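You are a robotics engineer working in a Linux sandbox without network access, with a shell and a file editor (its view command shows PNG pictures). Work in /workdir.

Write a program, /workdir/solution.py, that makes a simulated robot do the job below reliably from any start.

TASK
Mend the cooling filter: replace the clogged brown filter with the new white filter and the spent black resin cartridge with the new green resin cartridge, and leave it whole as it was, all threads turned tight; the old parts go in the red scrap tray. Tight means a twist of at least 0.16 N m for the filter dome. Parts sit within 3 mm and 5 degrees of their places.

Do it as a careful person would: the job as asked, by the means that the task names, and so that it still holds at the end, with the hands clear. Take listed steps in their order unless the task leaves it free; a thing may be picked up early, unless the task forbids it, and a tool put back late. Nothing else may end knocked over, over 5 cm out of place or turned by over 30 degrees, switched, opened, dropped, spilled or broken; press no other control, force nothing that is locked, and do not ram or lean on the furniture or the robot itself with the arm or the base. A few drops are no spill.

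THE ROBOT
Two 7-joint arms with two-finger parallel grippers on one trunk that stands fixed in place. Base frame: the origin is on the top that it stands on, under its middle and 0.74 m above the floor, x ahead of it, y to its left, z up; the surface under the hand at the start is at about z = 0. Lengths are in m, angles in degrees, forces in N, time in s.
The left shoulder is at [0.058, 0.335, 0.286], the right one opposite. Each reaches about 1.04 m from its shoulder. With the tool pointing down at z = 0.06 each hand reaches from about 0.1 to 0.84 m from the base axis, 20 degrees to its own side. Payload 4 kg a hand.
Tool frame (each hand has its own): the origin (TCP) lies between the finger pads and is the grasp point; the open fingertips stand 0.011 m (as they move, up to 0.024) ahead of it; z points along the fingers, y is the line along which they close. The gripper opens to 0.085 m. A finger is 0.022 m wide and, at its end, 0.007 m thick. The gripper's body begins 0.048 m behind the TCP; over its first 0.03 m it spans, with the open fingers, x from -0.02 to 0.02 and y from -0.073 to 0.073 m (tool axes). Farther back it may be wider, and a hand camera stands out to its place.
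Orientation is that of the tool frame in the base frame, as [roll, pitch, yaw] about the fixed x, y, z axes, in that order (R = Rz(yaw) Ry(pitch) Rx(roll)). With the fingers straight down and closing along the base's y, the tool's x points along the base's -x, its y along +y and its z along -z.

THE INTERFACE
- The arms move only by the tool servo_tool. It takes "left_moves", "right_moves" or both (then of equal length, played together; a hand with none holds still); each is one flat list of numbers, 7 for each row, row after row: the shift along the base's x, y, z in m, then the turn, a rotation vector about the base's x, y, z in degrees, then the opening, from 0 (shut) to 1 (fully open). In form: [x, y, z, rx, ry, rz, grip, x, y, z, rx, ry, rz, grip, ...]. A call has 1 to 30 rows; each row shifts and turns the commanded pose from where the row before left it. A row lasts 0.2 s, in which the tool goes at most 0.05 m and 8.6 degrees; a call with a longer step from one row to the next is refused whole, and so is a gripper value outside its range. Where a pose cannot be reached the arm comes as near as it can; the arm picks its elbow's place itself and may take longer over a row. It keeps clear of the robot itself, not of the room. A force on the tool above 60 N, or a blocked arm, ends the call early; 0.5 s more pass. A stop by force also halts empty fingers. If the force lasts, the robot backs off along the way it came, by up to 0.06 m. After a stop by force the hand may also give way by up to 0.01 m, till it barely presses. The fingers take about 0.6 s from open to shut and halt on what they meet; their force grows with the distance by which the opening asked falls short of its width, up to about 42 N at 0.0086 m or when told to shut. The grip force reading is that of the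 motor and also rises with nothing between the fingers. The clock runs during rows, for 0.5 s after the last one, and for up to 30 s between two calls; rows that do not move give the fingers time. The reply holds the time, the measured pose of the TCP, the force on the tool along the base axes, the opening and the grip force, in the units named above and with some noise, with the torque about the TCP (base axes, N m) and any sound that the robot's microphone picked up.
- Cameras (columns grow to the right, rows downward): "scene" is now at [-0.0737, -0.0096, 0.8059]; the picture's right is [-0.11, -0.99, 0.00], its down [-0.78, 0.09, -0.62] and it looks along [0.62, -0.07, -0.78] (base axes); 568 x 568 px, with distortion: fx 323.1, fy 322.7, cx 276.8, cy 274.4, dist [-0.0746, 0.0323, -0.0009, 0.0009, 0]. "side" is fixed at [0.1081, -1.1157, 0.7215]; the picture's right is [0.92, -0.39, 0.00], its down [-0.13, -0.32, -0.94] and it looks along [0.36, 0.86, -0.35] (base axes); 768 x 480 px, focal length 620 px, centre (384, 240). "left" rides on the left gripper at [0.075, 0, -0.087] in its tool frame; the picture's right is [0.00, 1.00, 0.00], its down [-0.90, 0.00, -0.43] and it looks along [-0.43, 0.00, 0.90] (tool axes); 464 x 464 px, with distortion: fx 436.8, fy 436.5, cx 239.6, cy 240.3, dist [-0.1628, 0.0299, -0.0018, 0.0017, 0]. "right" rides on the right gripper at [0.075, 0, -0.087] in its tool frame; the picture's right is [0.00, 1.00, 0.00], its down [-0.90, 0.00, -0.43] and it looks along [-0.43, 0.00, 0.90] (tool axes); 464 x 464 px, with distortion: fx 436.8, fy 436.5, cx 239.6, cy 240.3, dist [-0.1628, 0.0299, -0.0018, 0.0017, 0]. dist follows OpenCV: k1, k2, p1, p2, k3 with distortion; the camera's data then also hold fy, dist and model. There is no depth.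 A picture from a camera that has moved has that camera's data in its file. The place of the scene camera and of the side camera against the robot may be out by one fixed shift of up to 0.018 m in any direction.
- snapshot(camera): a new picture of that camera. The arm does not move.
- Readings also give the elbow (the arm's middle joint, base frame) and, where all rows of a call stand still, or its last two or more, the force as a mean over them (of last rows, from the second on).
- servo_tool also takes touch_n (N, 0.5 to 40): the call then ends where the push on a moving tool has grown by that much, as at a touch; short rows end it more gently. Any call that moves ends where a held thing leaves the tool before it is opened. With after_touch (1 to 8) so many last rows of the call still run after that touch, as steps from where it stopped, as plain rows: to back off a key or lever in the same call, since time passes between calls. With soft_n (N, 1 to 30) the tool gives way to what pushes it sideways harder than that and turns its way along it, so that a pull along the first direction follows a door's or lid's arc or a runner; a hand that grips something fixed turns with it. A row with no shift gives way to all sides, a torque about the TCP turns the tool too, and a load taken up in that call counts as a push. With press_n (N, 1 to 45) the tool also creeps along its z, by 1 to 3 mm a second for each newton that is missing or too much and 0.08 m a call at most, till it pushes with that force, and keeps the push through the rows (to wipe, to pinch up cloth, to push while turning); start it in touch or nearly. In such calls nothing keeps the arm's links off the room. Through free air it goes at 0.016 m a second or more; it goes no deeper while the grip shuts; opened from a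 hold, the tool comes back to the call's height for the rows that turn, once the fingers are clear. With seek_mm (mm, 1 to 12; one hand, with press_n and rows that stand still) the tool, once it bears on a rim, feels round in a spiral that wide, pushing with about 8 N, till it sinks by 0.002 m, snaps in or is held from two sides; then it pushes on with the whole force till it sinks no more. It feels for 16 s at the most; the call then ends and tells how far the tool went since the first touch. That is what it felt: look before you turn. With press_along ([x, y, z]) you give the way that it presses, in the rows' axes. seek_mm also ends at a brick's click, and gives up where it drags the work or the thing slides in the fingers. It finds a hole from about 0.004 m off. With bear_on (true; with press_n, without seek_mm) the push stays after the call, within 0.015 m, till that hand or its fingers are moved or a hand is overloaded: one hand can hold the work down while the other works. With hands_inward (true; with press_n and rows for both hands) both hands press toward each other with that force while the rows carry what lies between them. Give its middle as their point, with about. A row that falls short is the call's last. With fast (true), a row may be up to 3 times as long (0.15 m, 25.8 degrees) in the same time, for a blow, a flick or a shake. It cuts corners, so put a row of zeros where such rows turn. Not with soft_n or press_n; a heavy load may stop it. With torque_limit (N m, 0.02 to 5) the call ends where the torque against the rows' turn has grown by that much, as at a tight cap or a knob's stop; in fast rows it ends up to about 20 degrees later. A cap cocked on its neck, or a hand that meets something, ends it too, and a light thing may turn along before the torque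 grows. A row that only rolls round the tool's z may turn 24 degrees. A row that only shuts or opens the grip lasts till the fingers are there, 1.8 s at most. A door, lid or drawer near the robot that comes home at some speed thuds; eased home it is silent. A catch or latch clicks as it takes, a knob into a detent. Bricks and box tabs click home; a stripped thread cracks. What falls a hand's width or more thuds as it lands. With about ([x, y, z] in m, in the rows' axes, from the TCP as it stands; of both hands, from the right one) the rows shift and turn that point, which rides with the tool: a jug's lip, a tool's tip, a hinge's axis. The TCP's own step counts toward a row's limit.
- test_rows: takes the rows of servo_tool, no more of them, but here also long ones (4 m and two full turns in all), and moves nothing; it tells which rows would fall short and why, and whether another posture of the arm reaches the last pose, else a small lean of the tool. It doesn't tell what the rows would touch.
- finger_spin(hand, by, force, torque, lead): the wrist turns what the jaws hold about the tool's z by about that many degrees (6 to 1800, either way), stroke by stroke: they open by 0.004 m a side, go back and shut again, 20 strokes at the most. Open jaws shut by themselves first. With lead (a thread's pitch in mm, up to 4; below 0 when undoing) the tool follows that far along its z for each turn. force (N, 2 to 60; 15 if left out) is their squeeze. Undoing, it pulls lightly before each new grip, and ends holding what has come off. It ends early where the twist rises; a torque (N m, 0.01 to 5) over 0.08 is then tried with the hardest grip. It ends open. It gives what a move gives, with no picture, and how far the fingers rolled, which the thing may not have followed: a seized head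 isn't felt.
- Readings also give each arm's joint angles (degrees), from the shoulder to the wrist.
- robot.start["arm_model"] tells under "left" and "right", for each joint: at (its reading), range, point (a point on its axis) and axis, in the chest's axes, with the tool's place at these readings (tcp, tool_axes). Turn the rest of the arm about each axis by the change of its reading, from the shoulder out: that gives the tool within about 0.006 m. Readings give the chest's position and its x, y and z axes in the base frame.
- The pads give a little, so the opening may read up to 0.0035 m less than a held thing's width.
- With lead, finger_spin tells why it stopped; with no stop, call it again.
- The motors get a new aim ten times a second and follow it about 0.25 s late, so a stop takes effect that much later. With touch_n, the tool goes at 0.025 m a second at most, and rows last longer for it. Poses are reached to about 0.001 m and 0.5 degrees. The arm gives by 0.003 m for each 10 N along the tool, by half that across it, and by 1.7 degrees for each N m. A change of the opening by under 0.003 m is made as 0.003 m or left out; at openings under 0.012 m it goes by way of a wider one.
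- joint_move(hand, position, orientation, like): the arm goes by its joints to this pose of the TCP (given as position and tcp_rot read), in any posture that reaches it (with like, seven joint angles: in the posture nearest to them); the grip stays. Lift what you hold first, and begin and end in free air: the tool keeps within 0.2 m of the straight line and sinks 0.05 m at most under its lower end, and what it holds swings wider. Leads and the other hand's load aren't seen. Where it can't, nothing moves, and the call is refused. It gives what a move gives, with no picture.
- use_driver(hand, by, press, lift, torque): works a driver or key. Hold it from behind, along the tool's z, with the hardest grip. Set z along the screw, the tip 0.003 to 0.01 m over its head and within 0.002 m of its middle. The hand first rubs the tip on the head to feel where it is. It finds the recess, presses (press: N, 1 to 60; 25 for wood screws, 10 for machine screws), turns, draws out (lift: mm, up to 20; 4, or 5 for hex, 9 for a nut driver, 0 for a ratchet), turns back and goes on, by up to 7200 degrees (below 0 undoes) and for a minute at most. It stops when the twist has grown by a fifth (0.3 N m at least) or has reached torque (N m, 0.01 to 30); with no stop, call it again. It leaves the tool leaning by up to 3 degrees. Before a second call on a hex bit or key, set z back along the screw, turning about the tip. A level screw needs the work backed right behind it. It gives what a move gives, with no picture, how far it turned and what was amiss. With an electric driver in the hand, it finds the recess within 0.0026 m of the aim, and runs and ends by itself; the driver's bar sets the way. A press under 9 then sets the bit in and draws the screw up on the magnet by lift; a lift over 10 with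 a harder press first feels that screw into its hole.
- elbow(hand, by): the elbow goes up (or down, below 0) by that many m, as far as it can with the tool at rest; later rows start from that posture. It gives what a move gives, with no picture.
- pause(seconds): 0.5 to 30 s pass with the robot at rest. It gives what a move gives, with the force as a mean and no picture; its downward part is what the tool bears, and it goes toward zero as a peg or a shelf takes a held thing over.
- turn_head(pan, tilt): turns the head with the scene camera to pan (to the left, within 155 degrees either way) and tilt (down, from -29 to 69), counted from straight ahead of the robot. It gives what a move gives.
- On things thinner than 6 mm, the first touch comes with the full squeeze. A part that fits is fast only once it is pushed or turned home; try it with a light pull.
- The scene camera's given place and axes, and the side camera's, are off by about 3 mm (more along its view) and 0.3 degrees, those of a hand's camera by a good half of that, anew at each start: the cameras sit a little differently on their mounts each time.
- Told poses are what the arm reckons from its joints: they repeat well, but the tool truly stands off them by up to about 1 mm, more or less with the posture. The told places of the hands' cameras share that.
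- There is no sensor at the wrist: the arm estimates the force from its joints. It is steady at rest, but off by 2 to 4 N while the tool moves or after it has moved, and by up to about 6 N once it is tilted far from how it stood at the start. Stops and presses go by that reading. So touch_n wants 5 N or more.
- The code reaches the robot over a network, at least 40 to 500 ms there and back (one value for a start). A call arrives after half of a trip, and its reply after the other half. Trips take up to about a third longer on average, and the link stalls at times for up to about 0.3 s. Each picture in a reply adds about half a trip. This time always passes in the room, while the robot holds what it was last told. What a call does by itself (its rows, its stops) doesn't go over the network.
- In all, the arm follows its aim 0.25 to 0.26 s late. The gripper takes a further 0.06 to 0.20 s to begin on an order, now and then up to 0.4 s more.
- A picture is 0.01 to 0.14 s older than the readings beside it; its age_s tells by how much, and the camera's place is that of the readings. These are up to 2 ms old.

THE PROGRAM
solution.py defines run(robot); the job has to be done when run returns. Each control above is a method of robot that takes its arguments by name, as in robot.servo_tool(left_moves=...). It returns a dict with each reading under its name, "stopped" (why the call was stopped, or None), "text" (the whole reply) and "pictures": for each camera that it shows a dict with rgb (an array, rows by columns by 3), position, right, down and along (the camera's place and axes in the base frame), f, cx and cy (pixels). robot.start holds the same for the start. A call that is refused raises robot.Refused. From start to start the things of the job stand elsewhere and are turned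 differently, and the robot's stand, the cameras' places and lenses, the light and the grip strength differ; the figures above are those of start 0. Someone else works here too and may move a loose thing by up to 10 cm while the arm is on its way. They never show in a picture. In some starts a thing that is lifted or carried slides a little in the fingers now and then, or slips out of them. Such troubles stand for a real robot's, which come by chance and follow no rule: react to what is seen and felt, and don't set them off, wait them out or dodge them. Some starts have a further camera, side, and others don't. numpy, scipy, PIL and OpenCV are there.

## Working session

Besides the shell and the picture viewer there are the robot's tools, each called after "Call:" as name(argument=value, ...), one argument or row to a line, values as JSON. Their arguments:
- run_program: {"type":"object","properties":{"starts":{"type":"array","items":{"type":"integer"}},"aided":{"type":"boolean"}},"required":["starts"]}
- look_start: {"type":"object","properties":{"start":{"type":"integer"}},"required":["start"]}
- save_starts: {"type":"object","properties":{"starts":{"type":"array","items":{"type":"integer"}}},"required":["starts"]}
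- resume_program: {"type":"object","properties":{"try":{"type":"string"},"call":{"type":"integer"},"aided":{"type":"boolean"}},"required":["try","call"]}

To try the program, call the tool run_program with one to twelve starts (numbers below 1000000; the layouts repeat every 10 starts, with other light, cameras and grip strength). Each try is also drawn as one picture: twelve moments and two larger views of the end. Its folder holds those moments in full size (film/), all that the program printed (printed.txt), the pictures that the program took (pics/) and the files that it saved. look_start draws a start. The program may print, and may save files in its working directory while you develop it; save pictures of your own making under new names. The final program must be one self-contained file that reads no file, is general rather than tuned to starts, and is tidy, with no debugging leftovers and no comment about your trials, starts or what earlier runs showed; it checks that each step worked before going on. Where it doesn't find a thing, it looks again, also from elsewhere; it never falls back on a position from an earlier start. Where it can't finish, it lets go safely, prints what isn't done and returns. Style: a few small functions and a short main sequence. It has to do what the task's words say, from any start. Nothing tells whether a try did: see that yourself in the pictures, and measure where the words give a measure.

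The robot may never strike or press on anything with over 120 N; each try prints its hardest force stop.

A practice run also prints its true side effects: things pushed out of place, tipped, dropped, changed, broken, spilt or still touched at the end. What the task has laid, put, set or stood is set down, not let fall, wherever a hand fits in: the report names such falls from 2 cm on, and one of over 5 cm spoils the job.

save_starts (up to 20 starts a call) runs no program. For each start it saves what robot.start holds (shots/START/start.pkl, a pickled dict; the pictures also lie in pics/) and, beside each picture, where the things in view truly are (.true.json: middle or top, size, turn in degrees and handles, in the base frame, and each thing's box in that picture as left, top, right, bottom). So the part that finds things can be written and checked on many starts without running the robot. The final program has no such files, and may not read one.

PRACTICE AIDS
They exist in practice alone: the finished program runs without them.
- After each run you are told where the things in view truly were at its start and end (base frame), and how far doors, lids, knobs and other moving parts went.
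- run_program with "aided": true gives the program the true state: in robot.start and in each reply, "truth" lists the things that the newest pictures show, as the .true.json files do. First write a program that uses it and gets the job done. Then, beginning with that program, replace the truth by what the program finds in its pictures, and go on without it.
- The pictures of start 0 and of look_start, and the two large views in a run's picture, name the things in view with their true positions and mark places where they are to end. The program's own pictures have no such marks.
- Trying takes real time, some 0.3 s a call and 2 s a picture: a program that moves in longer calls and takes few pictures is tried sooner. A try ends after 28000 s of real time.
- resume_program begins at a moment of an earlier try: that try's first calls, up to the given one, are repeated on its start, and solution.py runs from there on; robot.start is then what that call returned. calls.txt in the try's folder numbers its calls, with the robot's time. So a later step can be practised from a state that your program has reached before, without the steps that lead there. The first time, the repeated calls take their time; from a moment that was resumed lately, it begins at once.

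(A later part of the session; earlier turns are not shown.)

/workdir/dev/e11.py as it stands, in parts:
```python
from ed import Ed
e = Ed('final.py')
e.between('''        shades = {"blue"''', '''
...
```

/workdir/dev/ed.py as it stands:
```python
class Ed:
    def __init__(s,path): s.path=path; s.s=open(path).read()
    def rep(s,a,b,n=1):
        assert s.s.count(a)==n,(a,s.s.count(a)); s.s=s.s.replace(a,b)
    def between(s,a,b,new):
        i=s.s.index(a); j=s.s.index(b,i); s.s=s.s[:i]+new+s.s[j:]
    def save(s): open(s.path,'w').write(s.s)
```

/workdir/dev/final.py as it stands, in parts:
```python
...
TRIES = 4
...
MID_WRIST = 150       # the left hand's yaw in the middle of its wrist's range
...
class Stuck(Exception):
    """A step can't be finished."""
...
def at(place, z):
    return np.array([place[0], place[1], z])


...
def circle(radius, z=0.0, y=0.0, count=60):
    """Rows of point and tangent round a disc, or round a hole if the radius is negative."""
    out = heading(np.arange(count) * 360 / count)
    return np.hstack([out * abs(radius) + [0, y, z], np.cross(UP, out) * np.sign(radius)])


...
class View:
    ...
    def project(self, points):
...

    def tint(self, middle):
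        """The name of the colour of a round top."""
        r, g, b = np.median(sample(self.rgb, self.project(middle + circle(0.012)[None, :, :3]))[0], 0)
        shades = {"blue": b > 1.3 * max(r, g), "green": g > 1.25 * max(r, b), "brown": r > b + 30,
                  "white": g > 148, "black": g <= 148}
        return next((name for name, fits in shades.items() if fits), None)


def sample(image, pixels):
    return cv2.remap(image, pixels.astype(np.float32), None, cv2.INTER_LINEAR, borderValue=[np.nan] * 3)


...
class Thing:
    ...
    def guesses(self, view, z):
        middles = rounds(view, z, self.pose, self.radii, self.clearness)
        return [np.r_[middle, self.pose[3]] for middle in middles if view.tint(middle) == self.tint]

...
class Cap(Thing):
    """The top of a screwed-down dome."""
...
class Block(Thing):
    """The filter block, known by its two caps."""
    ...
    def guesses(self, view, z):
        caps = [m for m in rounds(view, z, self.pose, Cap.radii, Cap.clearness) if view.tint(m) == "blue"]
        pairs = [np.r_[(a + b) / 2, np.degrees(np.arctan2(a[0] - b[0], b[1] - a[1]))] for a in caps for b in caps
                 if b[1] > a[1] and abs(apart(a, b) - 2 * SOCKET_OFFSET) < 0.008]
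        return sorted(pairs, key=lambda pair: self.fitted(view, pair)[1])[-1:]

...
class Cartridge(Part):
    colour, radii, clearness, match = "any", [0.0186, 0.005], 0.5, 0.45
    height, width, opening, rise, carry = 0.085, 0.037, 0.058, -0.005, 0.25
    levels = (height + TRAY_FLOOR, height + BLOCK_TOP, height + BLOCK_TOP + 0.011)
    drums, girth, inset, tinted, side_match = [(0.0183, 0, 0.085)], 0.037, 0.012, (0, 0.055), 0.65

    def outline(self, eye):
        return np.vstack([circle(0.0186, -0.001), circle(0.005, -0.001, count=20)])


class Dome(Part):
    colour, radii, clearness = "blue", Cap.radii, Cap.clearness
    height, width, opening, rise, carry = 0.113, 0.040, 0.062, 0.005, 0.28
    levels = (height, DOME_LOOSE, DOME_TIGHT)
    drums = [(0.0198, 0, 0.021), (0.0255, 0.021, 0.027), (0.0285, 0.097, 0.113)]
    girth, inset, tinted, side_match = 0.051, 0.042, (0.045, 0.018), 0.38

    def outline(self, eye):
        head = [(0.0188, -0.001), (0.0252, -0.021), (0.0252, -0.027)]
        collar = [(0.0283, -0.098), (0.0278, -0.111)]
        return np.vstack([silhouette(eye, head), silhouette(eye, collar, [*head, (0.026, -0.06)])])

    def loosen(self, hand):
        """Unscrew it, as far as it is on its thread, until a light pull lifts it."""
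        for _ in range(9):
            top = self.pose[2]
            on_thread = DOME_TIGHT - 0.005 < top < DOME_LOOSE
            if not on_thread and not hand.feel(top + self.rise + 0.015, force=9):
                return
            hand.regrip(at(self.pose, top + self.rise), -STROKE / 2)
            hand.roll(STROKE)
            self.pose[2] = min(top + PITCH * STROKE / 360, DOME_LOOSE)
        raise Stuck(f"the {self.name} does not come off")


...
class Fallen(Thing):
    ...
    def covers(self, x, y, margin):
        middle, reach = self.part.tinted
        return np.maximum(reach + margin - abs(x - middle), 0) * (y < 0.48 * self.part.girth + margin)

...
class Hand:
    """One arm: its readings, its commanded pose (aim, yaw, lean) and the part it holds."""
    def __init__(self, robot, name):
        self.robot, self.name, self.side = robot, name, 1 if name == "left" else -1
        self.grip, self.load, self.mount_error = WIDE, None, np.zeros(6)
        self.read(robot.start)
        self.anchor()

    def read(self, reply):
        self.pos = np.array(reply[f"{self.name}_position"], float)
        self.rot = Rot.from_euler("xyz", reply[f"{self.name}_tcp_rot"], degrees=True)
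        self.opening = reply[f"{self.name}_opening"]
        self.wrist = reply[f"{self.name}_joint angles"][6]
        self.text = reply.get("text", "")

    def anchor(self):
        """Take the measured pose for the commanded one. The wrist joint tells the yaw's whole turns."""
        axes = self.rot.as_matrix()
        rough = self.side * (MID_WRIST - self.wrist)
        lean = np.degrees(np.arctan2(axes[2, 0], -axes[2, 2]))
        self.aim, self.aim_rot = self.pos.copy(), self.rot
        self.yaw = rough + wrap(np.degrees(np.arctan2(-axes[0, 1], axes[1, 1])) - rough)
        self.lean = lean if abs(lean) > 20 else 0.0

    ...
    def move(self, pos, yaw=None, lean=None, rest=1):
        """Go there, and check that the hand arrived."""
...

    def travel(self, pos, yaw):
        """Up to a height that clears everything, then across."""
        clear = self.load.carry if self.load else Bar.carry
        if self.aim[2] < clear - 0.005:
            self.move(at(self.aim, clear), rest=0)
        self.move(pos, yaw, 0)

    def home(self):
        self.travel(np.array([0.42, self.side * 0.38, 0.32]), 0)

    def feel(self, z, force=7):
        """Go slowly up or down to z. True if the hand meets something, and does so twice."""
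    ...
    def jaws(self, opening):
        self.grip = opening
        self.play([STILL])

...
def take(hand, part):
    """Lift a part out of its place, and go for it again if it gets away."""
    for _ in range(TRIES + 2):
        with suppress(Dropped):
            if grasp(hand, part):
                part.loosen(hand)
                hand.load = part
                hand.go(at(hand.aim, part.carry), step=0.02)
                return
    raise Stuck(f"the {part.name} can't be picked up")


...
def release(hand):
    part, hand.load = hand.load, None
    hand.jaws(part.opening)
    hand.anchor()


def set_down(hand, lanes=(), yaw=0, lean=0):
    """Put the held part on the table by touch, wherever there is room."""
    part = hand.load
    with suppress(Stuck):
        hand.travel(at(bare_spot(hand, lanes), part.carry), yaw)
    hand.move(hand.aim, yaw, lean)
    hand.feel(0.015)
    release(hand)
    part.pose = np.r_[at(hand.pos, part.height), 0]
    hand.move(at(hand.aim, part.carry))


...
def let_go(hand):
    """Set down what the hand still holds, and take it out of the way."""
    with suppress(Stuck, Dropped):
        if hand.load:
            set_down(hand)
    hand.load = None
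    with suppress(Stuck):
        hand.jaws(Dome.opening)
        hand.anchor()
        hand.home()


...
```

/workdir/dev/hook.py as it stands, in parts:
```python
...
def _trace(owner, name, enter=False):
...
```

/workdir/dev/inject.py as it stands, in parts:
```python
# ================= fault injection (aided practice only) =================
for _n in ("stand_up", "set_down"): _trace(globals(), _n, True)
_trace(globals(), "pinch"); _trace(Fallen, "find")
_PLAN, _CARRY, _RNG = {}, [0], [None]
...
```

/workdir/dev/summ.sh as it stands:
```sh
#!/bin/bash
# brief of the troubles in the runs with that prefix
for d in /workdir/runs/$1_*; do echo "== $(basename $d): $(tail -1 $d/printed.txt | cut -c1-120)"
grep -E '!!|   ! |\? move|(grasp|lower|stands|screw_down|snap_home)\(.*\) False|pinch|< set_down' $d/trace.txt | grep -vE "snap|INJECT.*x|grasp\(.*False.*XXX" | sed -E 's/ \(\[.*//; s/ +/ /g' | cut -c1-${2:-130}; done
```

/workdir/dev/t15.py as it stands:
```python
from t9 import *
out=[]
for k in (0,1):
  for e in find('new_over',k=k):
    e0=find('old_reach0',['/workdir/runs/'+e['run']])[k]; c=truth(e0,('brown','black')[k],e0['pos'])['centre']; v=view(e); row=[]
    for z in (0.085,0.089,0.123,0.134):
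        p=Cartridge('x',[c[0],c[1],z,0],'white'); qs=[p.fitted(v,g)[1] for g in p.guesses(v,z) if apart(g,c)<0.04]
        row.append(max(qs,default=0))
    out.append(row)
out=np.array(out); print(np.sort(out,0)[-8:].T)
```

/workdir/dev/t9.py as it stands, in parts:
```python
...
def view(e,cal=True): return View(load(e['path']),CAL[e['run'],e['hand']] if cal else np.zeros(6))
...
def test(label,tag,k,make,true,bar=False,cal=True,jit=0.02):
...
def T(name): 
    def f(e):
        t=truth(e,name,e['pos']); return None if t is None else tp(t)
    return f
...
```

```bash
cd /workdir/dev && cat > e12.py <<'EOF'
from ed import Ed
e = Ed('final.py')
e.between('''    def tint(self, middle):''', '''

def sample''', '''    def tinted(self, middle, name):
        """Whether a round top has that colour, both half way out and close to its rim."""
        rings = middle + np.stack([circle(radius)[:, :3] for radius in (0.011, 0.0168)])
        r, g, b = np.median(sample(self.rgb, self.project(rings)), 1).T
        shades = {"blue": b > 1.3 * np.maximum(r, g), "green": g > 1.25 * np.maximum(r, b), "brown": r > b + 30,
                  "white": g > 148, "black": g <= 148}
        return all(np.select(list(shades.values()), list(shades), "") == name)
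''')
e.rep("if view.tint(middle) == self.tint]", "if view.tinted(middle, self.tint)]")
e.rep('''if view.tint(m) == "blue"]''', '''if view.tinted(m, "blue")]''')
e.rep('"any", [0.0186, 0.005], 0.5, 0.45', '"any", [0.0186, 0.005], 0.5, 0.5')
e.rep("tinted, side_match = [(0.0183", "patch, side_match = [(0.0183")
e.rep("girth, inset, tinted, side_match = 0.051", "girth, inset, patch, side_match = 0.051")
e.rep("self.part.tinted", "self.part.patch")
e.rep('''        self.read(robot.start)
        self.anchor()
''', '''        self.read(robot.start)
        self.anchor()
        self.posture = self.joints[:6]
''')
e.rep('''        self.wrist = reply[f"{self.name}_joint angles"][6]
''', '''        self.joints = list(reply[f"{self.name}_joint angles"])
''')
e.rep("(MID_WRIST - self.wrist)", "(MID_WRIST - self.joints[6])")
e.rep('''    def travel(self, pos, yaw):
        """Up to a height that clears everything, then across."""
''', '''    def unwind(self):
        """Swing a shoulder that has tipped over backward round into its usual posture."""
        self.move(at(self.aim, 0.38), lean=0)
        with suppress(self.robot.Refused):
            self.read(self.robot.joint_move(hand=self.name, position=self.pos.tolist(), like=self.posture + self.joints[6:],
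                                            orientation=self.rot.as_euler("xyz", degrees=True).tolist()))
        self.anchor()

    def travel(self, pos, yaw):
        """Up to a height that clears everything, then across."""
        if self.joints[1] < -10:
            self.unwind()
''')
e.rep('''    hand.feel(0.015)
    release(hand)
''', '''    if not hand.feel(0.015):
        raise Stuck(f"the {part.name} can't be set down")
    release(hand)
''')
e.rep('''gets away."""
    for _ in range(TRIES + 2):''', '''gets away."""
    for _ in range(2 * TRIES):''')
e.between('''    hand.load = None
    with suppress(Stuck):
        hand.jaws(Dome.opening)''', '''        hand.anchor()
        hand.home()


def run''', '''    with suppress(Stuck, Dropped):
        if hand.load is None:
            hand.jaws(Dome.opening)
''')
e.save()
EOF
python3 e12.py && python3 t15.py && cat > t16.py <<'EOF'
from t9 import *
test('cap','hold0',None,lambda c:Cap('b',c,'blue'),T('dome'),jit=0.005)
test('block','survey',2,lambda c:Block('b',[0.46,0,0.151,0]),blockpose,True,False)
test('block','calib',0,lambda c:Block('b',[0.46,0,0.151,0]),blockpose,True,False)
test('dome','parked_reach0',None,lambda c:Dome('b',c,'blue'),T('dome'))
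for tag,k,n in (('survey',1,'white'),('survey',1,'green'),('old_reach0',0,'brown'),('old_reach0',1,'black'),('new_reach0',0,'white'),('new_reach0',1,'green'),('domeon_beside',0,'white'),('domeon_beside',1,'green'),('scrap_left',0,'brown'),('scrap_left',1,'black')): test(n,tag,k,lambda c:Cartridge('b',c,n),T(n))
EOF
python3 t16.py | cut -c1-75; cat final.py hook.py > ../solution.py; cat >> ../solution.py <<'EOF'
def run(robot):
    h = Hand(robot, "left"); h.posture = [-17.2, 22.1, -61.1, 82.0, 19.3, 87.0]; h.grip = 0.062
    print(h.joints, h.pos, h.yaw, h.lean)
    h.travel(np.array([0.33, 0.38, 0.28]), 0); print(h.joints, h.pos, h.yaw, h.lean, h.text[-400:])
    h.travel(np.array([0.36, -0.04, 0.28]), 0); print(h.joints, h.pos, h.yaw, h.lean)
EOF
```

```text
[[0.   0.   0.   0.   0.   0.   0.   0.  ]
 [0.   0.   0.   0.   0.   0.   0.   0.  ]
 [0.   0.   0.   0.   0.   0.   0.   0.  ]
 [0.39 0.39 0.39 0.4  0.41 0.41 0.45 0.45]]
cap hold0                          n 16 miss [] mean [ 0.09 -0.03  0.    0.
block survey                       n 14 miss [('start148', None), ('start8'
block calib                        n 16 miss [] mean [-0.2  -0.51  0.   -0.
dome parked_reach0                 n 28 miss [] mean [0.36 0.02 0.   0.   0
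white survey                       n 16 miss [] mean [ 0.38 -0.06  0.    0.
green survey                       n 16 miss [] mean [0.68 0.34 0.   0.   0
brown old_reach0                   n 15 miss [] mean [ 0.35 -0.13  0.    0.
black old_reach0                   n 15 miss [] mean [0.27 0.03 0.   0.   0
white new_reach0                   n 15 miss [] mean [ 0.15 -0.11  0.    0.
green new_reach0                   n 15 miss [] mean [ 0.09 -0.09  0.    0.
white domeon_beside                n 14 miss [] mean [ 0.02 -0.08  0.    0.
green domeon_beside                n 14 miss [] mean [ 0.04 -0.02  0.    0.
brown scrap_left                   n 15 miss [] mean [0.45 0.01 0.   0.   0
black scrap_left                   n 15 miss [] mean [0.18 0.17 0.   0.   0
```

Call:
resume_program(
  try="023_start5",
  call=204,
  aided=true,
)

```text
start 5: the program ran to its end; ended at 394 s after 6 calls; force stops 0; side effects: none; picture: runs/024_start5/film.png
truly, at the start (base frame, m): cooling filter block middle [0.485, 0.007, 0.074], turned 71.0 degrees; new white filter middle [0.481, -0.279, 0.047], turned 78.0 degrees; new green resin cartridge middle [0.496, -0.209, 0.047], turned 78.0 degrees; filter dome middle [0.458, -0.047, 0.095], turned 71.0 degrees; filter dome middle [0.497, 0.067, 0.095], turned 71.0 degrees; yellow locking bar middle [0.478, 0.01, 0.148], turned 71.0 degrees; clogged brown filter middle [0.458, -0.047, 0.081], turned 71.0 degrees; spent black resin cartridge middle [0.497, 0.067, 0.081], turned 71.0 degrees; red scrap tray top [0.503, 0.33, 0.004], turned 63.0 degrees; spares tray middle [0.488, -0.244, 0.007], turned 78.0 degrees; cooling filter leaflet middle [0.171, 0.017, 0.133], turned 86.0 degrees; red scrap tray middle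 [0.503, 0.33, 0.018], turned 63.0 degrees
truly, at the end (base frame, m): cooling filter block middle [0.485, 0.007, 0.074], turned 71.0 degrees; new white filter middle [0.481, -0.279, 0.047], turned 78.0 degrees; new green resin cartridge middle [0.496, -0.209, 0.047], turned 78.0 degrees; filter dome middle [0.335, -0.191, 0.057], turned 179.0 degrees; filter dome middle [0.329, 0.386, 0.057], turned 46.0 degrees; yellow locking bar middle [0.339, -0.4, 0.017], turned 90.0 degrees; clogged brown filter middle [0.458, -0.047, 0.081], turned 71.0 degrees; spent black resin cartridge middle [0.497, 0.066, 0.081], turned 71.0 degrees; red scrap tray top [0.503, 0.33, 0.004], turned 63.0 degrees; cooling filter leaflet middle [0.171, 0.017, 0.133], turned 86.0 degrees; spares tray middle [0.488, -0.244, 0.007], turned 78.0 degrees
[86.3, -68.9, 112.0, 109.4, -13.5, 80.6, 116.3] [0.3292 0.3713 0.2799] 89.99841647731297 84.90012362799264
[97.2, -40.2, 65.3, 115.3, 35.6, 85.5, 138.2] [0.3304 0.3806 0.2794] 0 0 -179.9]
right_ft_force: [1.2, -2.1, -0.9]
right_wrist_torque: [0.19, 0.27, -0.16]
right_opening: 0.0624
right_gripper_force: 0.1
right_joint angles: [-59.1, 48.7, -107.8, 94.2, 46.8, 100.4, 134.0]
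right_elbow: [0.2078, -0.605, 0.5682]
left joints allow a turn about the tool's z of: [70.0, -360.0]
chest position: [0.0001, -0.0, 0.2859]
chest axes: [[1.0, 0.0, 0.0], [0.0, 1.0, 0.0], [0.0, 0.0, 1.0]]
[14.7, 39.4, -68.1, 79.4, 36.1, 84.4, 99.1] [ 0.3596 -0.0403  0.2801] 0 0
```

```bash
cd /workdir/dev && tail -8 ../runs/024_start5/calls.txt | cut -c1-200; cat ../runs/024_start5/trace.txt | cut -c1-200; cat final.py hook.py inject.py > ../solution.py; sed -i 's/for _n in ("stand_up", "set_down"): _trace(globals(), _n, True)//; s/_trace(globals(), "pinch"); _trace(Fallen, "find")//' inject.py; cat >> hook.py <<'EOF'
for _n in ("stand_up", "set_down"): _trace(globals(), _n, True)
_trace(globals(), "pinch"); _trace(Fallen, "find"); _trace(Hand, "unwind")
EOF
cat final.py hook.py inject.py > ../solution.py; python3 -c "import ast;ast.parse(open('/workdir/solution.py').read())"
```

```text
203 363.9 s servo_tool
204 365.9 s servo_tool
205 369.1 s servo_tool
206 374.0 s joint_move
207 381.0 s servo_tool
208 382.4 s servo_tool
209 391.1 s joint_move
210 394.0 s servo_toolcat: ../runs/024_start5/trace.txt: No such file or directory
```

Call:
run_program(
  starts=[5,8,9,11,13,26],
  aided=true,
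)

```text
start 5: the program ran to its end; ended at 1065 s after 642 calls; force stops 0; side effects: none; picture: runs/025_start5/film.png
truly, at the start (base frame, m): cooling filter block middle [0.485, 0.007, 0.074], turned 71.0 degrees; new white filter middle [0.481, -0.279, 0.047], turned 78.0 degrees; new green resin cartridge middle [0.496, -0.209, 0.047], turned 78.0 degrees; filter dome middle [0.458, -0.047, 0.095], turned 71.0 degrees; filter dome middle [0.497, 0.067, 0.095], turned 71.0 degrees; yellow locking bar middle [0.478, 0.01, 0.148], turned 71.0 degrees; clogged brown filter middle [0.458, -0.047, 0.081], turned 71.0 degrees; spent black resin cartridge middle [0.497, 0.067, 0.081], turned 71.0 degrees; red scrap tray top [0.503, 0.33, 0.004], turned 63.0 degrees; spares tray middle [0.488, -0.244, 0.007], turned 78.0 degrees; cooling filter leaflet middle [0.171, 0.017, 0.133], turned 86.0 degrees; red scrap tray middle [0.503, 0.33, 0.018], turned 63.0 degrees
truly, at the end (base frame, m): cooling filter block middle [0.485, 0.007, 0.074], turned 71.0 degrees; new white filter middle [0.458, -0.047, 0.081], turned 59.0 degrees; new green resin cartridge middle [0.496, 0.067, 0.081], turned 59.0 degrees; filter dome middle [0.496, 0.067, 0.095], turned -97.0 degrees; filter dome middle [0.458, -0.047, 0.095], turned 80.0 degrees; yellow locking bar middle [0.477, 0.01, 0.148], turned 71.0 degrees; clogged brown filter middle [0.522, 0.369, 0.047], turned 62.0 degrees; spent black resin cartridge middle [0.479, 0.289, 0.047], turned 62.0 degrees; red scrap tray top [0.503, 0.33, 0.004], turned 63.0 degrees; red scrap tray middle [0.503, 0.33, 0.018], turned 63.0 degrees; spares tray middle [0.489, -0.244, 0.007], turned 78.0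 degrees
The cooling filter is mended.

start 8: the program ran to its end; ended at 1271 s after 693 calls; force stops 0; side effects: none; picture: runs/025_start8/film.png
truly, at the start (base frame, m): cooling filter block middle [0.453, -0.095, 0.074], turned 99.0 degrees; new white filter middle [0.539, -0.374, 0.047], turned 95.0 degrees; new green resin cartridge middle [0.532, -0.303, 0.047], turned 95.0 degrees; filter dome middle [0.455, -0.155, 0.095], turned 99.0 degrees; filter dome middle [0.436, -0.037, 0.095], turned 99.0 degrees; yellow locking bar middle [0.445, -0.096, 0.148], turned 99.0 degrees; clogged brown filter middle [0.455, -0.155, 0.081], turned 99.0 degrees; spent black resin cartridge middle [0.436, -0.037, 0.081], turned 99.0 degrees; red scrap tray top [0.536, 0.214, 0.004], turned 91.0 degrees; spares tray middle [0.536, -0.338, 0.007], turned 95.0 degrees; red scrap tray middle [0.536, 0.214, 0.018], turned 91.0 degrees; cooling filter leaflet middle [0.174, -0.021, 0.133], turned 92.0 degrees
truly, at the end (base frame, m): cooling filter block middle [0.491, -0.07, 0.074], turned 140.0 degrees; new white filter middle [0.533, -0.114, 0.081], turned -92.0 degrees; new green resin cartridge middle [0.44, -0.037, 0.081], turned 144.0 degrees; filter dome middle [0.44, -0.038, 0.095], turned -120.0 degrees; filter dome middle [0.532, -0.115, 0.095], turned 61.0 degrees; yellow locking bar middle [0.335, -0.4, 0.017], turned 90.0 degrees; clogged brown filter middle [0.533, 0.259, 0.047], turned 92.0 degrees; spent black resin cartridge middle [0.537, 0.169, 0.047], turned 91.0 degrees; red scrap tray top [0.536, 0.214, 0.004], turned 91.0 degrees; spares tray middle [0.536, -0.338, 0.007], turned 95.0 degrees; red scrap tray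 middle [0.536, 0.214, 0.018], turned 91.0 degrees
Stopped: the filter block is not to be seen. Not done: put the locking bar back.

start 9: the program ran to its end; ended at 1257 s after 601 calls; force stops 0; side effects: none; picture: runs/025_start9/film.png
truly, at the start (base frame, m): cooling filter block middle [0.493, -0.09, 0.074], turned 56.0 degrees; new white filter middle [0.488, -0.365, 0.047], turned 80.0 degrees; new green resin cartridge middle [0.501, -0.294, 0.047], turned 80.0 degrees; filter dome middle [0.453, -0.135, 0.095], turned 56.0 degrees; filter dome middle [0.519, -0.035, 0.095], turned 56.0 degrees; yellow locking bar middle [0.486, -0.085, 0.148], turned 56.0 degrees; clogged brown filter middle [0.453, -0.135, 0.081], turned 56.0 degrees; spent black resin cartridge middle [0.519, -0.035, 0.081], turned 56.0 degrees; red scrap tray top [0.441, 0.199, 0.004], turned 64.0 degrees; red scrap tray middle [0.441, 0.199, 0.018], turned 64.0 degrees; spares tray middle [0.494, -0.329, 0.007], turned 80.0 degrees; cooling filter leaflet middle [0.178, -0.043, 0.133], turned 94.0 degrees
truly, at the end (base frame, m): cooling filter block middle [0.492, -0.089, 0.074], turned 56.0 degrees; new white filter middle [0.452, -0.134, 0.081], turned 45.0 degrees; new green resin cartridge middle [0.519, -0.034, 0.081], turned 22.0 degrees; filter dome middle [0.452, -0.135, 0.095], turned 82.0 degrees; filter dome middle [0.519, -0.035, 0.095], turned -128.0 degrees; yellow locking bar middle [0.486, -0.085, 0.148], turned 56.0 degrees; clogged brown filter middle [0.46, 0.241, 0.047], turned 64.0 degrees; spent black resin cartridge middle [0.421, 0.157, 0.047], turned 33.0 degrees; red scrap tray top [0.441, 0.199, 0.004], turned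 64.0 degrees; spares tray middle [0.494, -0.329, 0.007], turned 80.0 degrees; red scrap tray middle [0.441, 0.199, 0.018], turned 64.0 degrees
The cooling filter is mended.

start 11: the program ran to its end; ended at 517 s after 295 calls; force stops 0; side effects: cf pleat on the floor; picture: runs/025_start11/film.png
truly, at the start (base frame, m): cooling filter block middle [0.508, 0.051, 0.074], turned 65.0 degrees; new white filter middle [0.491, -0.268, 0.047], turned 110.0 degrees; new green resin cartridge middle [0.467, -0.2, 0.047], turned 110.0 degrees; filter dome middle [0.475, 0.0, 0.095], turned 65.0 degrees; filter dome middle [0.527, 0.108, 0.095], turned 65.0 degrees; yellow locking bar middle [0.501, 0.054, 0.148], turned 65.0 degrees; clogged brown filter middle [0.475, 0.0, 0.081], turned 65.0 degrees; spent black resin cartridge middle [0.527, 0.108, 0.081], turned 65.0 degrees; red scrap tray top [0.488, 0.308, 0.004], turned 80.0 degrees; spares tray middle [0.479, -0.234, 0.007], turned 110.0 degrees; red scrap tray middle [0.488, 0.308, 0.018], turned 80.0 degrees; cooling filter leaflet middle [0.178, -0.02, 0.133], turned 90.0 degrees
truly, at the end (base frame, m): cooling filter block middle [0.508, 0.05, 0.074], turned 64.0 degrees; new white filter middle [1.321, 0.157, -0.721], turned -55.0 degrees; new green resin cartridge middle [0.467, -0.2, 0.047], turned 110.0 degrees; filter dome middle [0.347, -0.035, 0.057], turned 171.0 degrees; filter dome middle [0.341, 0.185, 0.057], turned -130.0 degrees; yellow locking bar middle [0.34, -0.4, 0.017], turned 90.0 degrees; clogged brown filter middle [0.495, 0.353, 0.047], turned 79.0 degrees; spent black resin cartridge middle [0.527, 0.108, 0.081], turned 64.0 degrees; red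 scrap tray top [0.488, 0.308, 0.004], turned 80.0 degrees; red scrap tray middle [0.488, 0.308, 0.018], turned 80.0 degrees; spares tray middle [0.479, -0.234, 0.007], turned 110.0 degrees
Stopped: the white cartridge is not to be seen. Not done: replace the filter; replace the resin cartridge; screw the domes on tight; put the locking bar back.

start 13: the program ran to its end; ended at 1278 s after 691 calls; force stops 0; side effects: cf resin old was dropped, not set down; picture: runs/025_start13/film.png
truly, at the start (base frame, m): cooling filter block middle [0.472, 0.068, 0.074], turned 97.0 degrees; new white filter middle [0.527, -0.225, 0.047], turned 103.0 degrees; new green resin cartridge middle [0.511, -0.155, 0.047], turned 103.0 degrees; filter dome middle [0.472, 0.007, 0.095], turned 97.0 degrees; filter dome middle [0.457, 0.126, 0.095], turned 97.0 degrees; yellow locking bar middle [0.465, 0.067, 0.148], turned 97.0 degrees; clogged brown filter middle [0.472, 0.007, 0.081], turned 97.0 degrees; spent black resin cartridge middle [0.457, 0.126, 0.081], turned 97.0 degrees; red scrap tray top [0.446, 0.311, 0.004], turned 87.0 degrees; red scrap tray middle [0.446, 0.311, 0.018], turned 87.0 degrees; spares tray middle [0.519, -0.19, 0.007], turned 103.0 degrees; cooling filter leaflet middle [0.171, 0.054, 0.133], turned 89.0 degrees
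truly, at the end (base frame, m): cooling filter block middle [0.471, 0.065, 0.074], turned 99.0 degrees; new white filter middle [0.472, 0.004, 0.081], turned 111.0 degrees; new green resin cartridge middle [0.453, 0.122, 0.081], turned -20.0 degrees; filter dome middle [0.473, 0.004, 0.095], turned -177.0 degrees; filter dome middle [0.453, 0.123, 0.095], turned -41.0 degrees; yellow locking bar middle [0.463, 0.063, 0.148], turned 100.0 degrees; clogged brown filter middle [0.437, 0.388, 0.047], turned 46.0 degrees; spent black resin cartridge middle [0.441, 0.266, 0.047], turned -100.0 degrees; red scrap tray top [0.446, 0.312, 0.004], turned 87.0 degrees; red scrap tray middle [0.446, 0.312, 0.018], turned 87.0 degrees; spares tray middle [0.434, -0.338, 0.007], turned -98.0 degrees
The cooling filter is mended.

start 26: the program ran to its end; ended at 996 s after 585 calls; force stops 0; side effects: none; picture: runs/025_start26/film.png
truly, at the start (base frame, m): cooling filter block middle [0.491, -0.026, 0.074], turned 96.0 degrees; new white filter middle [0.53, -0.328, 0.047], turned 109.0 degrees; new green resin cartridge middle [0.507, -0.26, 0.047], turned 109.0 degrees; filter dome middle [0.49, -0.087, 0.095], turned 96.0 degrees; filter dome middle [0.477, 0.033, 0.095], turned 96.0 degrees; yellow locking bar middle [0.484, -0.027, 0.148], turned 96.0 degrees; clogged brown filter middle [0.49, -0.087, 0.081], turned 96.0 degrees; spent black resin cartridge middle [0.477, 0.033, 0.081], turned 96.0 degrees; red scrap tray top [0.542, 0.227, 0.004], turned 102.0 degrees; spares tray middle [0.518, -0.294, 0.007], turned 109.0 degrees; cooling filter leaflet middle [0.177, -0.003, 0.133], turned 88.0 degrees; red scrap tray middle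 [0.542, 0.227, 0.018], turned 102.0 degrees
truly, at the end (base frame, m): cooling filter block middle [0.491, -0.026, 0.074], turned 96.0 degrees; new white filter middle [0.489, -0.087, 0.081], turned 115.0 degrees; new green resin cartridge middle [0.477, 0.032, 0.081], turned 115.0 degrees; filter dome middle [0.489, -0.087, 0.095], turned 158.0 degrees; filter dome middle [0.477, 0.033, 0.095], turned -79.0 degrees; yellow locking bar middle [0.483, -0.027, 0.148], turned 95.0 degrees; clogged brown filter middle [0.532, 0.271, 0.047], turned 101.0 degrees; spent black resin cartridge middle [0.551, 0.183, 0.047], turned 97.0 degrees; red scrap tray top [0.542, 0.227, 0.004], turned 102.0 degrees; spares tray middle [0.518, -0.294, 0.007], turned 109.0 degrees; red scrap tray middle [0.542, 0.227, 0.018], turned 102.0 degrees
The cooling filter is mended.
```

```bash
cd /workdir/runs && sed -n '/INJECT/,$p' 025_start8/trace.txt | grep -vE 'in_hand|= press|find\(.*None|roll ' | sed -E 's/, \[-?[0-9]+, -?[0-9]+, .*//; s/ +/ /g' | cut -c1-150 | head -120
```

```text
 424.8 !! INJECT drop white cartridge [ 0.5061 -0.2902 0.2486]
 428.0 !! socket_spot(empty socket R) Dropped('the white cartridge slipped out of the fingers')
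 428.0 > take(R white cartridge)
 434.8 = find(white cartridge) [ 0.4439 -0.1621 0.085 -45. ] q 0.71 pic 49
 445.9 > stand_up(R white cartridge)
 454.3 = find(white cartridge) [ 0.3387 -0.2626 0.0181 39.1251] q 0.38 pic 56
 458.2 = find(white cartridge) [ 0.3383 -0.2626 0.0167 39.4655] q 0.52 pic 57
 471.6 ? move retried right 1 [ 0.3148 -0.282 0.25 ] [ 0.3146 -0.2815 0.2502] (np.float64(-320.53447726129275), 0) ([2.8, 0.2, 1.1], -0.11
 483.7 = feel(R 0.015) True [ 0.3155 -0.2823 0.0216] -320.3 0.0472 ([1.7, -0.3, 2.5], -0.04
 486.4 = pinch(R white cartridge 0) True [ 0.3146 -0.2819 0.0241] -320.3 0.0368 ([1.9, -0.7, 0.1], -0.1
 489.5 > set_down(R (0.37, 0.25) -90 85)
 500.0 = bare_spot(R (0.37, 0.25)) [ 0.4123 -0.2804 0.085 0. ] [ 0.3703 -0.3679 0.3401] 0.0 0.0368 ([2.1, -1.1, -0.5], -0.17
 517.1 = feel(R 0.015) True [ 0.4124 -0.2774 0.0726] -90.2 0.0368 ([0.7, -2.8, 3.6], 0.09
 520.0 < set_down(R (0.37, 0.25) -90 85) None [ 0.4123 -0.2773 0.2503] -90.2 0.058 ([0.6, -4.1, 2.3], 0.08
 520.0 < stand_up(R white cartridge) None [ 0.4123 -0.2773 0.2503] -90.2 0.058 ([0.6, -4.1, 2.3], 0.08
 520.0 = grasp(R white cartridge) False [ 0.4123 -0.2773 0.2503] -90.2 0.058 ([0.6, -4.1, 2.3], 0.08
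 525.2 = find(white cartridge) [ 0.4119 -0.2757 0.085 0. ] q 0.82 pic 59
 535.2 = feel(R 0.08) False [ 0.4122 -0.2758 0.0798] 0.0 0.058 ([2.6, -0.2, 2.2], -0.02
 535.2 = measure(white cartridge) [ 0.4114 -0.2764 0.085 0. ] q 0.78 pic 60
 540.6 = grasp(R white cartridge) True [ 0.4117 -0.2768 0.0799] 0.0 0.0368 ([1.9, 0.2, 1.1], -0.03
 544.0 = loosen(white cartridge R) None [ 0.4122 -0.2765 0.0879] 0.0 0.0368 ([2.7, -0.9, -0.6], -0.17
 546.5 < take(R white cartridge) None [ 0.412 -0.2764 0.25 ] 0.0 0.0368 ([1.3, -0.5, 1.1], -0.1
 548.3 = find(empty socket) [ 0.4569 -0.155 0.038 -35.9358] q 1.0 pic 61
 548.3 = socket_spot(empty socket R) [ 0.4569 -0.155 0.123 -35.9358] [ 0.4561 -0.1546 0.2495] -35.9 0.0368 ([1.3, -1.1, 0.1], -0.05
 555.4 = feel(R 0.158) False [ 0.4571 -0.1543 0.1586] -35.9 0.0368 ([1.0, -0.2, 2.2], -0.05
 563.2 = feel(R 0.106) True [ 0.4566 -0.1556 0.1182] -35.9 0.0368 ([2.4, -1.5, 3.4], -0.14
 563.2 = lower(R [ 0.4569 -0.155 0.123 -35.9358]) True [ 0.4566 -0.1556 0.1182] -35.9 0.0368 ([2.4, -1.5, 3.4], -0.14
 568.1 = measure(white cartridge) [ 0.456 -0.1549 0.1232 -35.9358] q 0.68 pic 65
 568.1 = stands(R white cartridge) True [ 0.4572 -0.1547 0.2505] -35.9 0.0584 ([2.1, -0.9, 0.8], -0.01
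 568.1 < bring(R white cartridge) None [ 0.4572 -0.1547 0.2505] -35.9 0.0584 ([2.1, -0.9, 0.8], -0.01
 570.7 > take(L black cartridge)
 574.8 = find(black cartridge) [ 0.4365 -0.0367 0.123 54.0642] q 0.79 pic 66
 583.8 = feel(L 0.118) False [ 0.4364 -0.0368 0.1164] 54.1 0.0576 ([0.5, -1.6, 1.0], 0.2
 583.8 = measure(black cartridge) [ 0.4366 -0.0368 0.1229 54.0642] q 0.65 pic 67
 588.1 = grasp(L black cartridge) True [ 0.4364 -0.0369 0.1168] 54.1 0.0372 ([0.5, 0.2, 2.2], 0.13
 592.8 = loosen(black cartridge L) None [ 0.4364 -0.0365 0.1254] 54.1 0.0372 ([1.3, -0.3, -1.5], -0.12
 594.9 < take(L black cartridge) None [ 0.436 -0.0369 0.2496] 54.1 0.0372 ([-0.3, -1.1, -0.2], -0.02
 594.9 > bring(L black cartridge)
 597.4 = find(scrap tray) [0.5351 0.2137 0.035 2. ] q 0.65 pic 68
 597.4 = scrap_spot(scrap tray L) [ 0.5367 0.1688 0.089 47. ] [0.5332 0.216 0.3394] 2.0 0.0372 ([0.8, -1.0, 0.2], 0.07
 609.5 = feel(L 0.124) False [0.5363 0.1685 0.1239] 47.0 0.0372 ([1.5, -0.8, 0.6], 0.25
 617.5 = feel(L 0.07200000000000001) True [0.5374 0.1691 0.0829] 46.8 0.0372 ([0.8, -0.5, 1.4], 0.12
 617.5 = lower(L [ 0.5367 0.1688 0.089 47. ]) True [0.5374 0.1691 0.0829] 46.8 0.0372 ([0.8, -0.5, 1.4], 0.12
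 622.2 = measure(black cartridge) [ 0.5372 0.1692 0.0887 47. ] q 0.62 pic 72
 622.2 = stands(L black cartridge) True [0.5371 0.1686 0.2499] 47.0 0.058 ([0.5, -0.9, 1.6], 0.08
 622.2 < bring(L black cartridge) None [0.5371 0.1686 0.2499] 47.0 0.058 ([0.5, -0.9, 1.6], 0.08
 624.9 > bring(R green cartridge)
 624.9 > take(R green cartridge)
 627.9 = find(green cartridge) [ 0.5342 -0.3022 0.089 -45. ] q 0.97 pic 73
 629.9 = find(green cartridge) [ 0.5342 -0.3026 0.089 -45. ] q 0.94 pic 74
 642.0 = feel(R 0.084) False [ 0.5343 -0.3027 0.0836] -45.0 0.0584 ([4.0, -1.1, 2.1], -0.08
 642.0 = measure(green cartridge) [ 0.5338 -0.303 0.0885 -45. ] q 0.7 pic 75
 645.8 = grasp(R green cartridge) True [ 0.534 -0.3027 0.0834] -45.0 0.0368 ([2.9, -0.2, 2.3], 0.05
 649.2 = loosen(green cartridge R) None [ 0.5343 -0.3021 0.0908] -45.0 0.0368 ([2.8, -0.6, 0.1], -0.12
 651.4 < take(R green cartridge) None [ 0.5334 -0.3025 0.25 ] -45.0 0.0368 ([0.3, 0.5, -0.8], -0.07
 654.1 = find(empty socket) [ 0.4374 -0.0361 0.038 -35.9358] q 0.93 pic 76
 654.1 = socket_spot(empty socket R) [ 0.4374 -0.0361 0.123 -35.9358] [ 0.4364 -0.0354 0.2485] -35.9 0.0368 ([1.7, -1.4, 0.5], -0.08
 662.2 = feel(R 0.158) False [ 0.4369 -0.0362 0.1578] -35.9 0.0368 ([1.2, -0.7, 1.0], -0.04
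 670.0 = feel(R 0.106) True [ 0.4369 -0.0366 0.117 ] -35.8 0.0368 ([1.7, -1.6, 1.3], -0.15
 670.0 = lower(R [ 0.4374 -0.0361 0.123 -35.9358]) True [ 0.4369 -0.0366 0.117 ] -35.8 0.0368 ([1.7, -1.6, 1.3], -0.15
 674.8 = measure(green cartridge) [ 0.4365 -0.0362 0.1228 -35.9358] q 0.68 pic 80
 674.8 = stands(R green cartridge) True [ 0.4367 -0.0363 0.2503] -35.9 0.0576 ([1.3, 0.8, 1.5], -0.11
 674.8 < bring(R green cartridge) None [ 0.4367 -0.0363 0.2503] -35.9 0.0576 ([1.3, 0.8, 1.5], -0.11
 677.8 > bring(R dome)
 677.8 > take(R dome)
 681.0 = find(dome) [ 0.3344 -0.1882 0.1122 0. ] q 0.99 pic 81
 692.9 = feel(R 0.11724505054745432) False [ 0.3339 -0.1884 0.1185] 0.0 0.0616 ([1.5, 0.5, 1.8], -0.06
 692.9 = measure(dome) [ 0.3343 -0.1885 0.1124 0. ] q 0.68 pic 82
 697.2 = grasp(R dome) True [ 0.334 -0.1884 0.119 ] 0.0 0.04 ([1.9, 0.5, 1.2], -0.13
 698.5 = feel(R 0.13242154416740093) False [ 0.3342 -0.1884 0.1339] 0.0 0.04 ([0.7, -0.4, -0.8], -0.08
 698.5 = loosen(dome R) None [ 0.3342 -0.1884 0.1339] 0.0 0.04 ([0.7, -0.4, -0.8], -0.08
 700.5 ! right ['stopped in row 7 (right hand): the held thing left the tool; the commanded pose is now the measured one']
 715.1 > stand_up(R dome)
 717.2 = find(dome) [ 0.3702 -0.0652 0.0241 -81.6947] q 0.21 pic 89
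 720.0 = find(dome) [ 0.369 -0.066 0.0273 -82.7721] q 0.25 pic 90
 735.4 = feel(R 0.015) True [ 0.3663 -0.052 0.0987] -82.7 0.062 ([0.7, -1.5, 0.9], -0.2
 736.5 = pinch(R dome 0) False [ 0.3664 -0.0524 0.1014] -82.7 0.0624 ([1.6, -0.8, -0.4], -0.18
 757.1 = feel(R 0.015) True [ 0.3722 -0.0797 0.0573] -262.9 0.0605 ([1.2, -0.6, 4.7], -0.13
 762.8 = pinch(R dome 180) False [ 0.3736 -0.0784 0.0705] -262.9 0.0612 ([1.3, -1.0, 0.3], -0.04
 762.8 < stand_up(R dome) None [ 0.3736 -0.0784 0.0705] -262.9 0.0612 ([1.3, -1.0, 0.3], -0.04
 762.8 = grasp(R dome) False [ 0.3736 -0.0784 0.0705] -262.9 0.0612 ([1.3, -1.0, 0.3], -0.04
 784.2 = find(dome) [0.336 0.1822 0.113 0. ] q 0.9 pic 95
 786.7 = find(dome) [0.3367 0.1818 0.113 0. ] q 1.0 pic 96
 798.6 = feel(R 0.11800000000000001) False [0.337 0.1817 0.1168] 0.0 0.0612 ([1.9, 0.2, 1.5], 0.05
 798.6 = measure(dome) [0.3366 0.1816 0.1136 0. ] q 0.62 pic 97
 804.4 = grasp(R dome) True [0.3362 0.1821 0.1179] 0.0 0.0393 ([2.0, -0.5, 0.4], 0.08
 805.7 = feel(R 0.13361711907210572) False [0.3364 0.1817 0.1323] 0.0 0.0393 ([1.8, 0.1, -1.2], -0.07
 805.7 = loosen(dome R) None [0.3364 0.1817 0.1323] 0.0 0.0393 ([1.8, 0.1, -1.2], -0.07
 808.0 < take(R dome) None [0.3358 0.1817 0.2795] 0.0 0.0393 ([2.2, -1.2, 1.3], -0.1
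 810.6 !! INJECT drop dome [ 0.4255 -0.0267 0.2784]
 814.8 !! neck_spot(white cartridge [ 0.0009 -0. -0.0852] R) Dropped('the dome slipped out of the fingers')
 814.8 > take(R dome)
 817.7 = find(dome) [ 0.4378 -0.0362 0.16 0. ] q 0.99 pic 98
 819.5 = find(dome) [ 0.4376 -0.0362 0.16 0. ] q 0.92 pic 99
 829.0 = feel(R 0.165) False [ 0.437 -0.0363 0.1646] 0.0 0.062 ([1.5, -2.3, 2.1], 0.02
 829.0 = measure(dome) [ 0.4378 -0.0365 0.1598 0. ] q 0.74 pic 100
 834.4 = grasp(R dome) True [ 0.4381 -0.0368 0.1648] 0.0 0.0396 ([1.5, -2.1, 1.7], -0.01
 848.7 = feel(R 0.18) False [ 0.4375 -0.0361 0.1802] -35.0 0.0396 ([1.3, 0.4, -1.3], -0.04
 848.7 = loosen(dome R) None [ 0.4375 -0.0361 0.1802] -35.0 0.0396 ([1.3, 0.4, -1.3], -0.04
 850.6 < take(R dome) None [ 0.4371 -0.0361 0.2804] -35.0 0.0393 ([2.3, 0.0, 0.9], -0.04
 852.2 = find(white cartridge) [ 0.5324 -0.1142 0.1232 -35.9358] q 0.85 pic 101
 854.5 = find(white cartridge) [ 0.5328 -0.1143 0.1232 -35.9358] q 0.89 pic 102
 854.5 = neck_spot(white cartridge [ 0.0009 -0. -0.0852] R) [ 0.5337 -0.1144 0.16 -35.9358] [ 0.5691 -0.1402 0.2797] -35.9 0.0393 ([2.4, 0.3, -0.8], -
 863.8 = feel(R 0.20500000000000002) False [ 0.5347 -0.1142 0.2045] -35.9 0.0393 ([1.4, 0.7, 2.0], -0.04
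 870.4 = feel(R 0.153) True [ 0.5318 -0.1148 0.1662] -35.8 0.0393 ([-0.6, -2.0, 2.3], -0.08
 870.4 = lower(R [ 0.5337 -0.1144 0.16 -35.9358]) True [ 0.5318 -0.1148 0.1662] -35.8 0.0393 ([-0.6, -2.0, 2.3], -0.08
 870.4 > screw_down(R dome)
 941.4 < screw_down(R dome) True [ 0.5322 -0.1142 0.1583] -198.6 0.0396 ([1.5, -1.1, 1.1], -0.05
 950.5 = measure(dome) [ 0.5341 -0.1151 0.1514 -35.9358] q 0.75 pic 106
 950.5 = stands(R dome) True [ 0.5323 -0.1151 0.2798] -35.9 0.0624 ([0.6, -0.5, 0.0], -0.09
 950.5 < bring(R dome) None [ 0.5323 -0.1151 0.2798] -35.9 0.0624 ([0.6, -0.5, 0.0], -0.09
 953.5 > bring(L dome)
 953.5 > take(L dome)
 971.6 = unwind(L) None [0.2953 0.0502 0.3808] 0.1 0.062 ([-0.4, -0.5, 1.0], 0.17
 976.5 = unwind(L) None [0.2957 0.3106 0.3797] 0.1 0.062 ([-0.1, -0.9, 0.8], 0.01
 978.4 > stand_up(L dome)
 987.7 = find(dome) [ 0.3409 -0.0726 0.02 -84.5324] q 0.36 pic 116
 990.3 = find(dome) [ 0.3391 -0.069 0.0233 -84.6015] q 0.25 pic 117
1014.6 = feel(L 0.015) True [ 0.3359 -0.0546 0.0189] 275.4 0.0616 ([-2.5, -2.1, 1.9], 0.02
1017.5 = pinch(L dome 0) True [ 0.3371 -0.0547 0.0213] 275.4 0.0504 ([-0.4, 0.0, 1.3], 0.01
```

```bash
cd /workdir/dev && ./summ.sh 025_start1 120 >/dev/null 2>&1; for s in 13 9 26; do d=../runs/025_start$s; echo == $s; grep -E '!!|   ! |\? move|(grasp|lower|stands|screw_down|snap_home)\(.*\) False|pinch|< set_down|unwind' $d/trace.txt | grep -vE '!! (bare_spot|scrap_spot|socket_spot|neck_spot|lower|grasp|take|bring|stand_up)|snap|pop' | sed -E 's/ \(\[.*//; s/ +/ /g' | cut -c1-120; done
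```

```text
== 13
 480.6 !! INJECT drop black cartridge [0.4504 0.2131 0.2929]
 531.1 = pinch(L black cartridge 0) True [0.4346 0.3351 0.0284] 268.5 0.0367
 566.5 < set_down(L (0.37, 0.25) 90 85) None [0.3225 0.4596 0.2501] 90.3 0.0585
 566.5 = grasp(L black cartridge) False [0.3225 0.4596 0.2501] 90.3 0.0585
 654.7 !! INJECT drop green cartridge [ 0.4958 -0.0766 0.2493]
 709.9 = pinch(R green cartridge 0) True [ 0.5553 -0.1697 0.0278] -268.1 0.0372
 755.9 < set_down(R (0.37, 0.25) -90 85) None [ 0.3708 -0.4409 0.2494] -89.9 0.058
 755.9 = grasp(R green cartridge) False [ 0.3708 -0.4409 0.2494] -89.9 0.058
 796.0 = pinch(R green cartridge 0) True [ 0.4112 -0.46 0.0243] 0.1 0.0364
 822.4 < set_down(R (0.37, 0.25) -90 85) None [ 0.413 -0.1202 0.25 ] -90.4 0.058
 822.4 = grasp(R green cartridge) False [ 0.413 -0.1202 0.25 ] -90.4 0.058
 870.5 = pinch(R green cartridge 0) True [ 0.4212 -0.2175 0.0241] -283.6 0.0367
 906.9 < set_down(R (0.37, 0.25) -90 85) None [ 0.4171 -0.2011 0.2501] -89.9 0.0585
 906.9 = grasp(R green cartridge) False [ 0.4171 -0.2011 0.2501] -89.9 0.0585
== 9
 540.6 !! INJECT drop black cartridge [0.4877 0.0637 0.2869]
 594.0 = pinch(L black cartridge 0) False [0.5788 0.0249 0.0487] 146.6 0.0475
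 620.6 = pinch(L black cartridge 180) True [0.5295 0.0574 0.0248] 326.8 0.0367
 658.6 < set_down(L (0.37, 0.25) 90 0) None [0.3387 0.3695 0.2501] 90.0 0.0583
 658.6 = grasp(L black cartridge) False [0.3387 0.3695 0.2501] 90.0 0.0583
 711.4 = pinch(L black cartridge 0) True [0.3444 0.4305 0.0239] 269.5 0.0372
 745.7 < set_down(L (0.37, 0.25) 90 85) None [0.3357 0.3688 0.2498] 90.1 0.0583
 745.7 = grasp(L black cartridge) False [0.3357 0.3688 0.2498] 90.1 0.0583
 838.2 !! INJECT drop green cartridge [ 0.5117 -0.1535 0.2489]
== 26
 85.7 ? move retried left 1 [0.4691 0.1264 0.2192] [0.4692 0.1262 0.219 ] ()
 289.9 !! INJECT drop dome [0.4004 0.0965 0.324 ]
 333.4 = pinch(L dome 0) True [ 0.3182 -0.0175 0.0231] 107.8 0.0504
 343.7 = unwind(L) None [0.3692 0.3687 0.3799] -0.1 0.0504
 364.1 < set_down(L (0.37, 0.25) 90 85) None [0.338 0.3701 0.2803] 90.2 0.0624
 364.1 = grasp(L dome) False [0.338 0.3701 0.2803] 90.2 0.0624
 372.4 = unwind(L) None [0.338 0.3698 0.3797] 90.4 0.0624
 380.4 = unwind(L) None [0.3382 0.3711 0.3798] 0.3 0.0624
 400.5 = unwind(L) None [0.3371 0.3839 0.3803] -0.1 0.0396
 403.9 = unwind(L) None [0.3702 0.12 0.3797] -0.1 0.0396
 430.9 = unwind(L) None [0.3379 0.1891 0.3792] -0.2 0.0624
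 447.2 = unwind(L) None [0.42 0.3795 0.3804] -0.3 0.0583
 654.9 = grasp(R dome) False [ 0.33 -0.1729 0.1306] 0.0 0.0619
 804.2 !! INJECT drop dome [0.3788 0.1591 0.2809]
```

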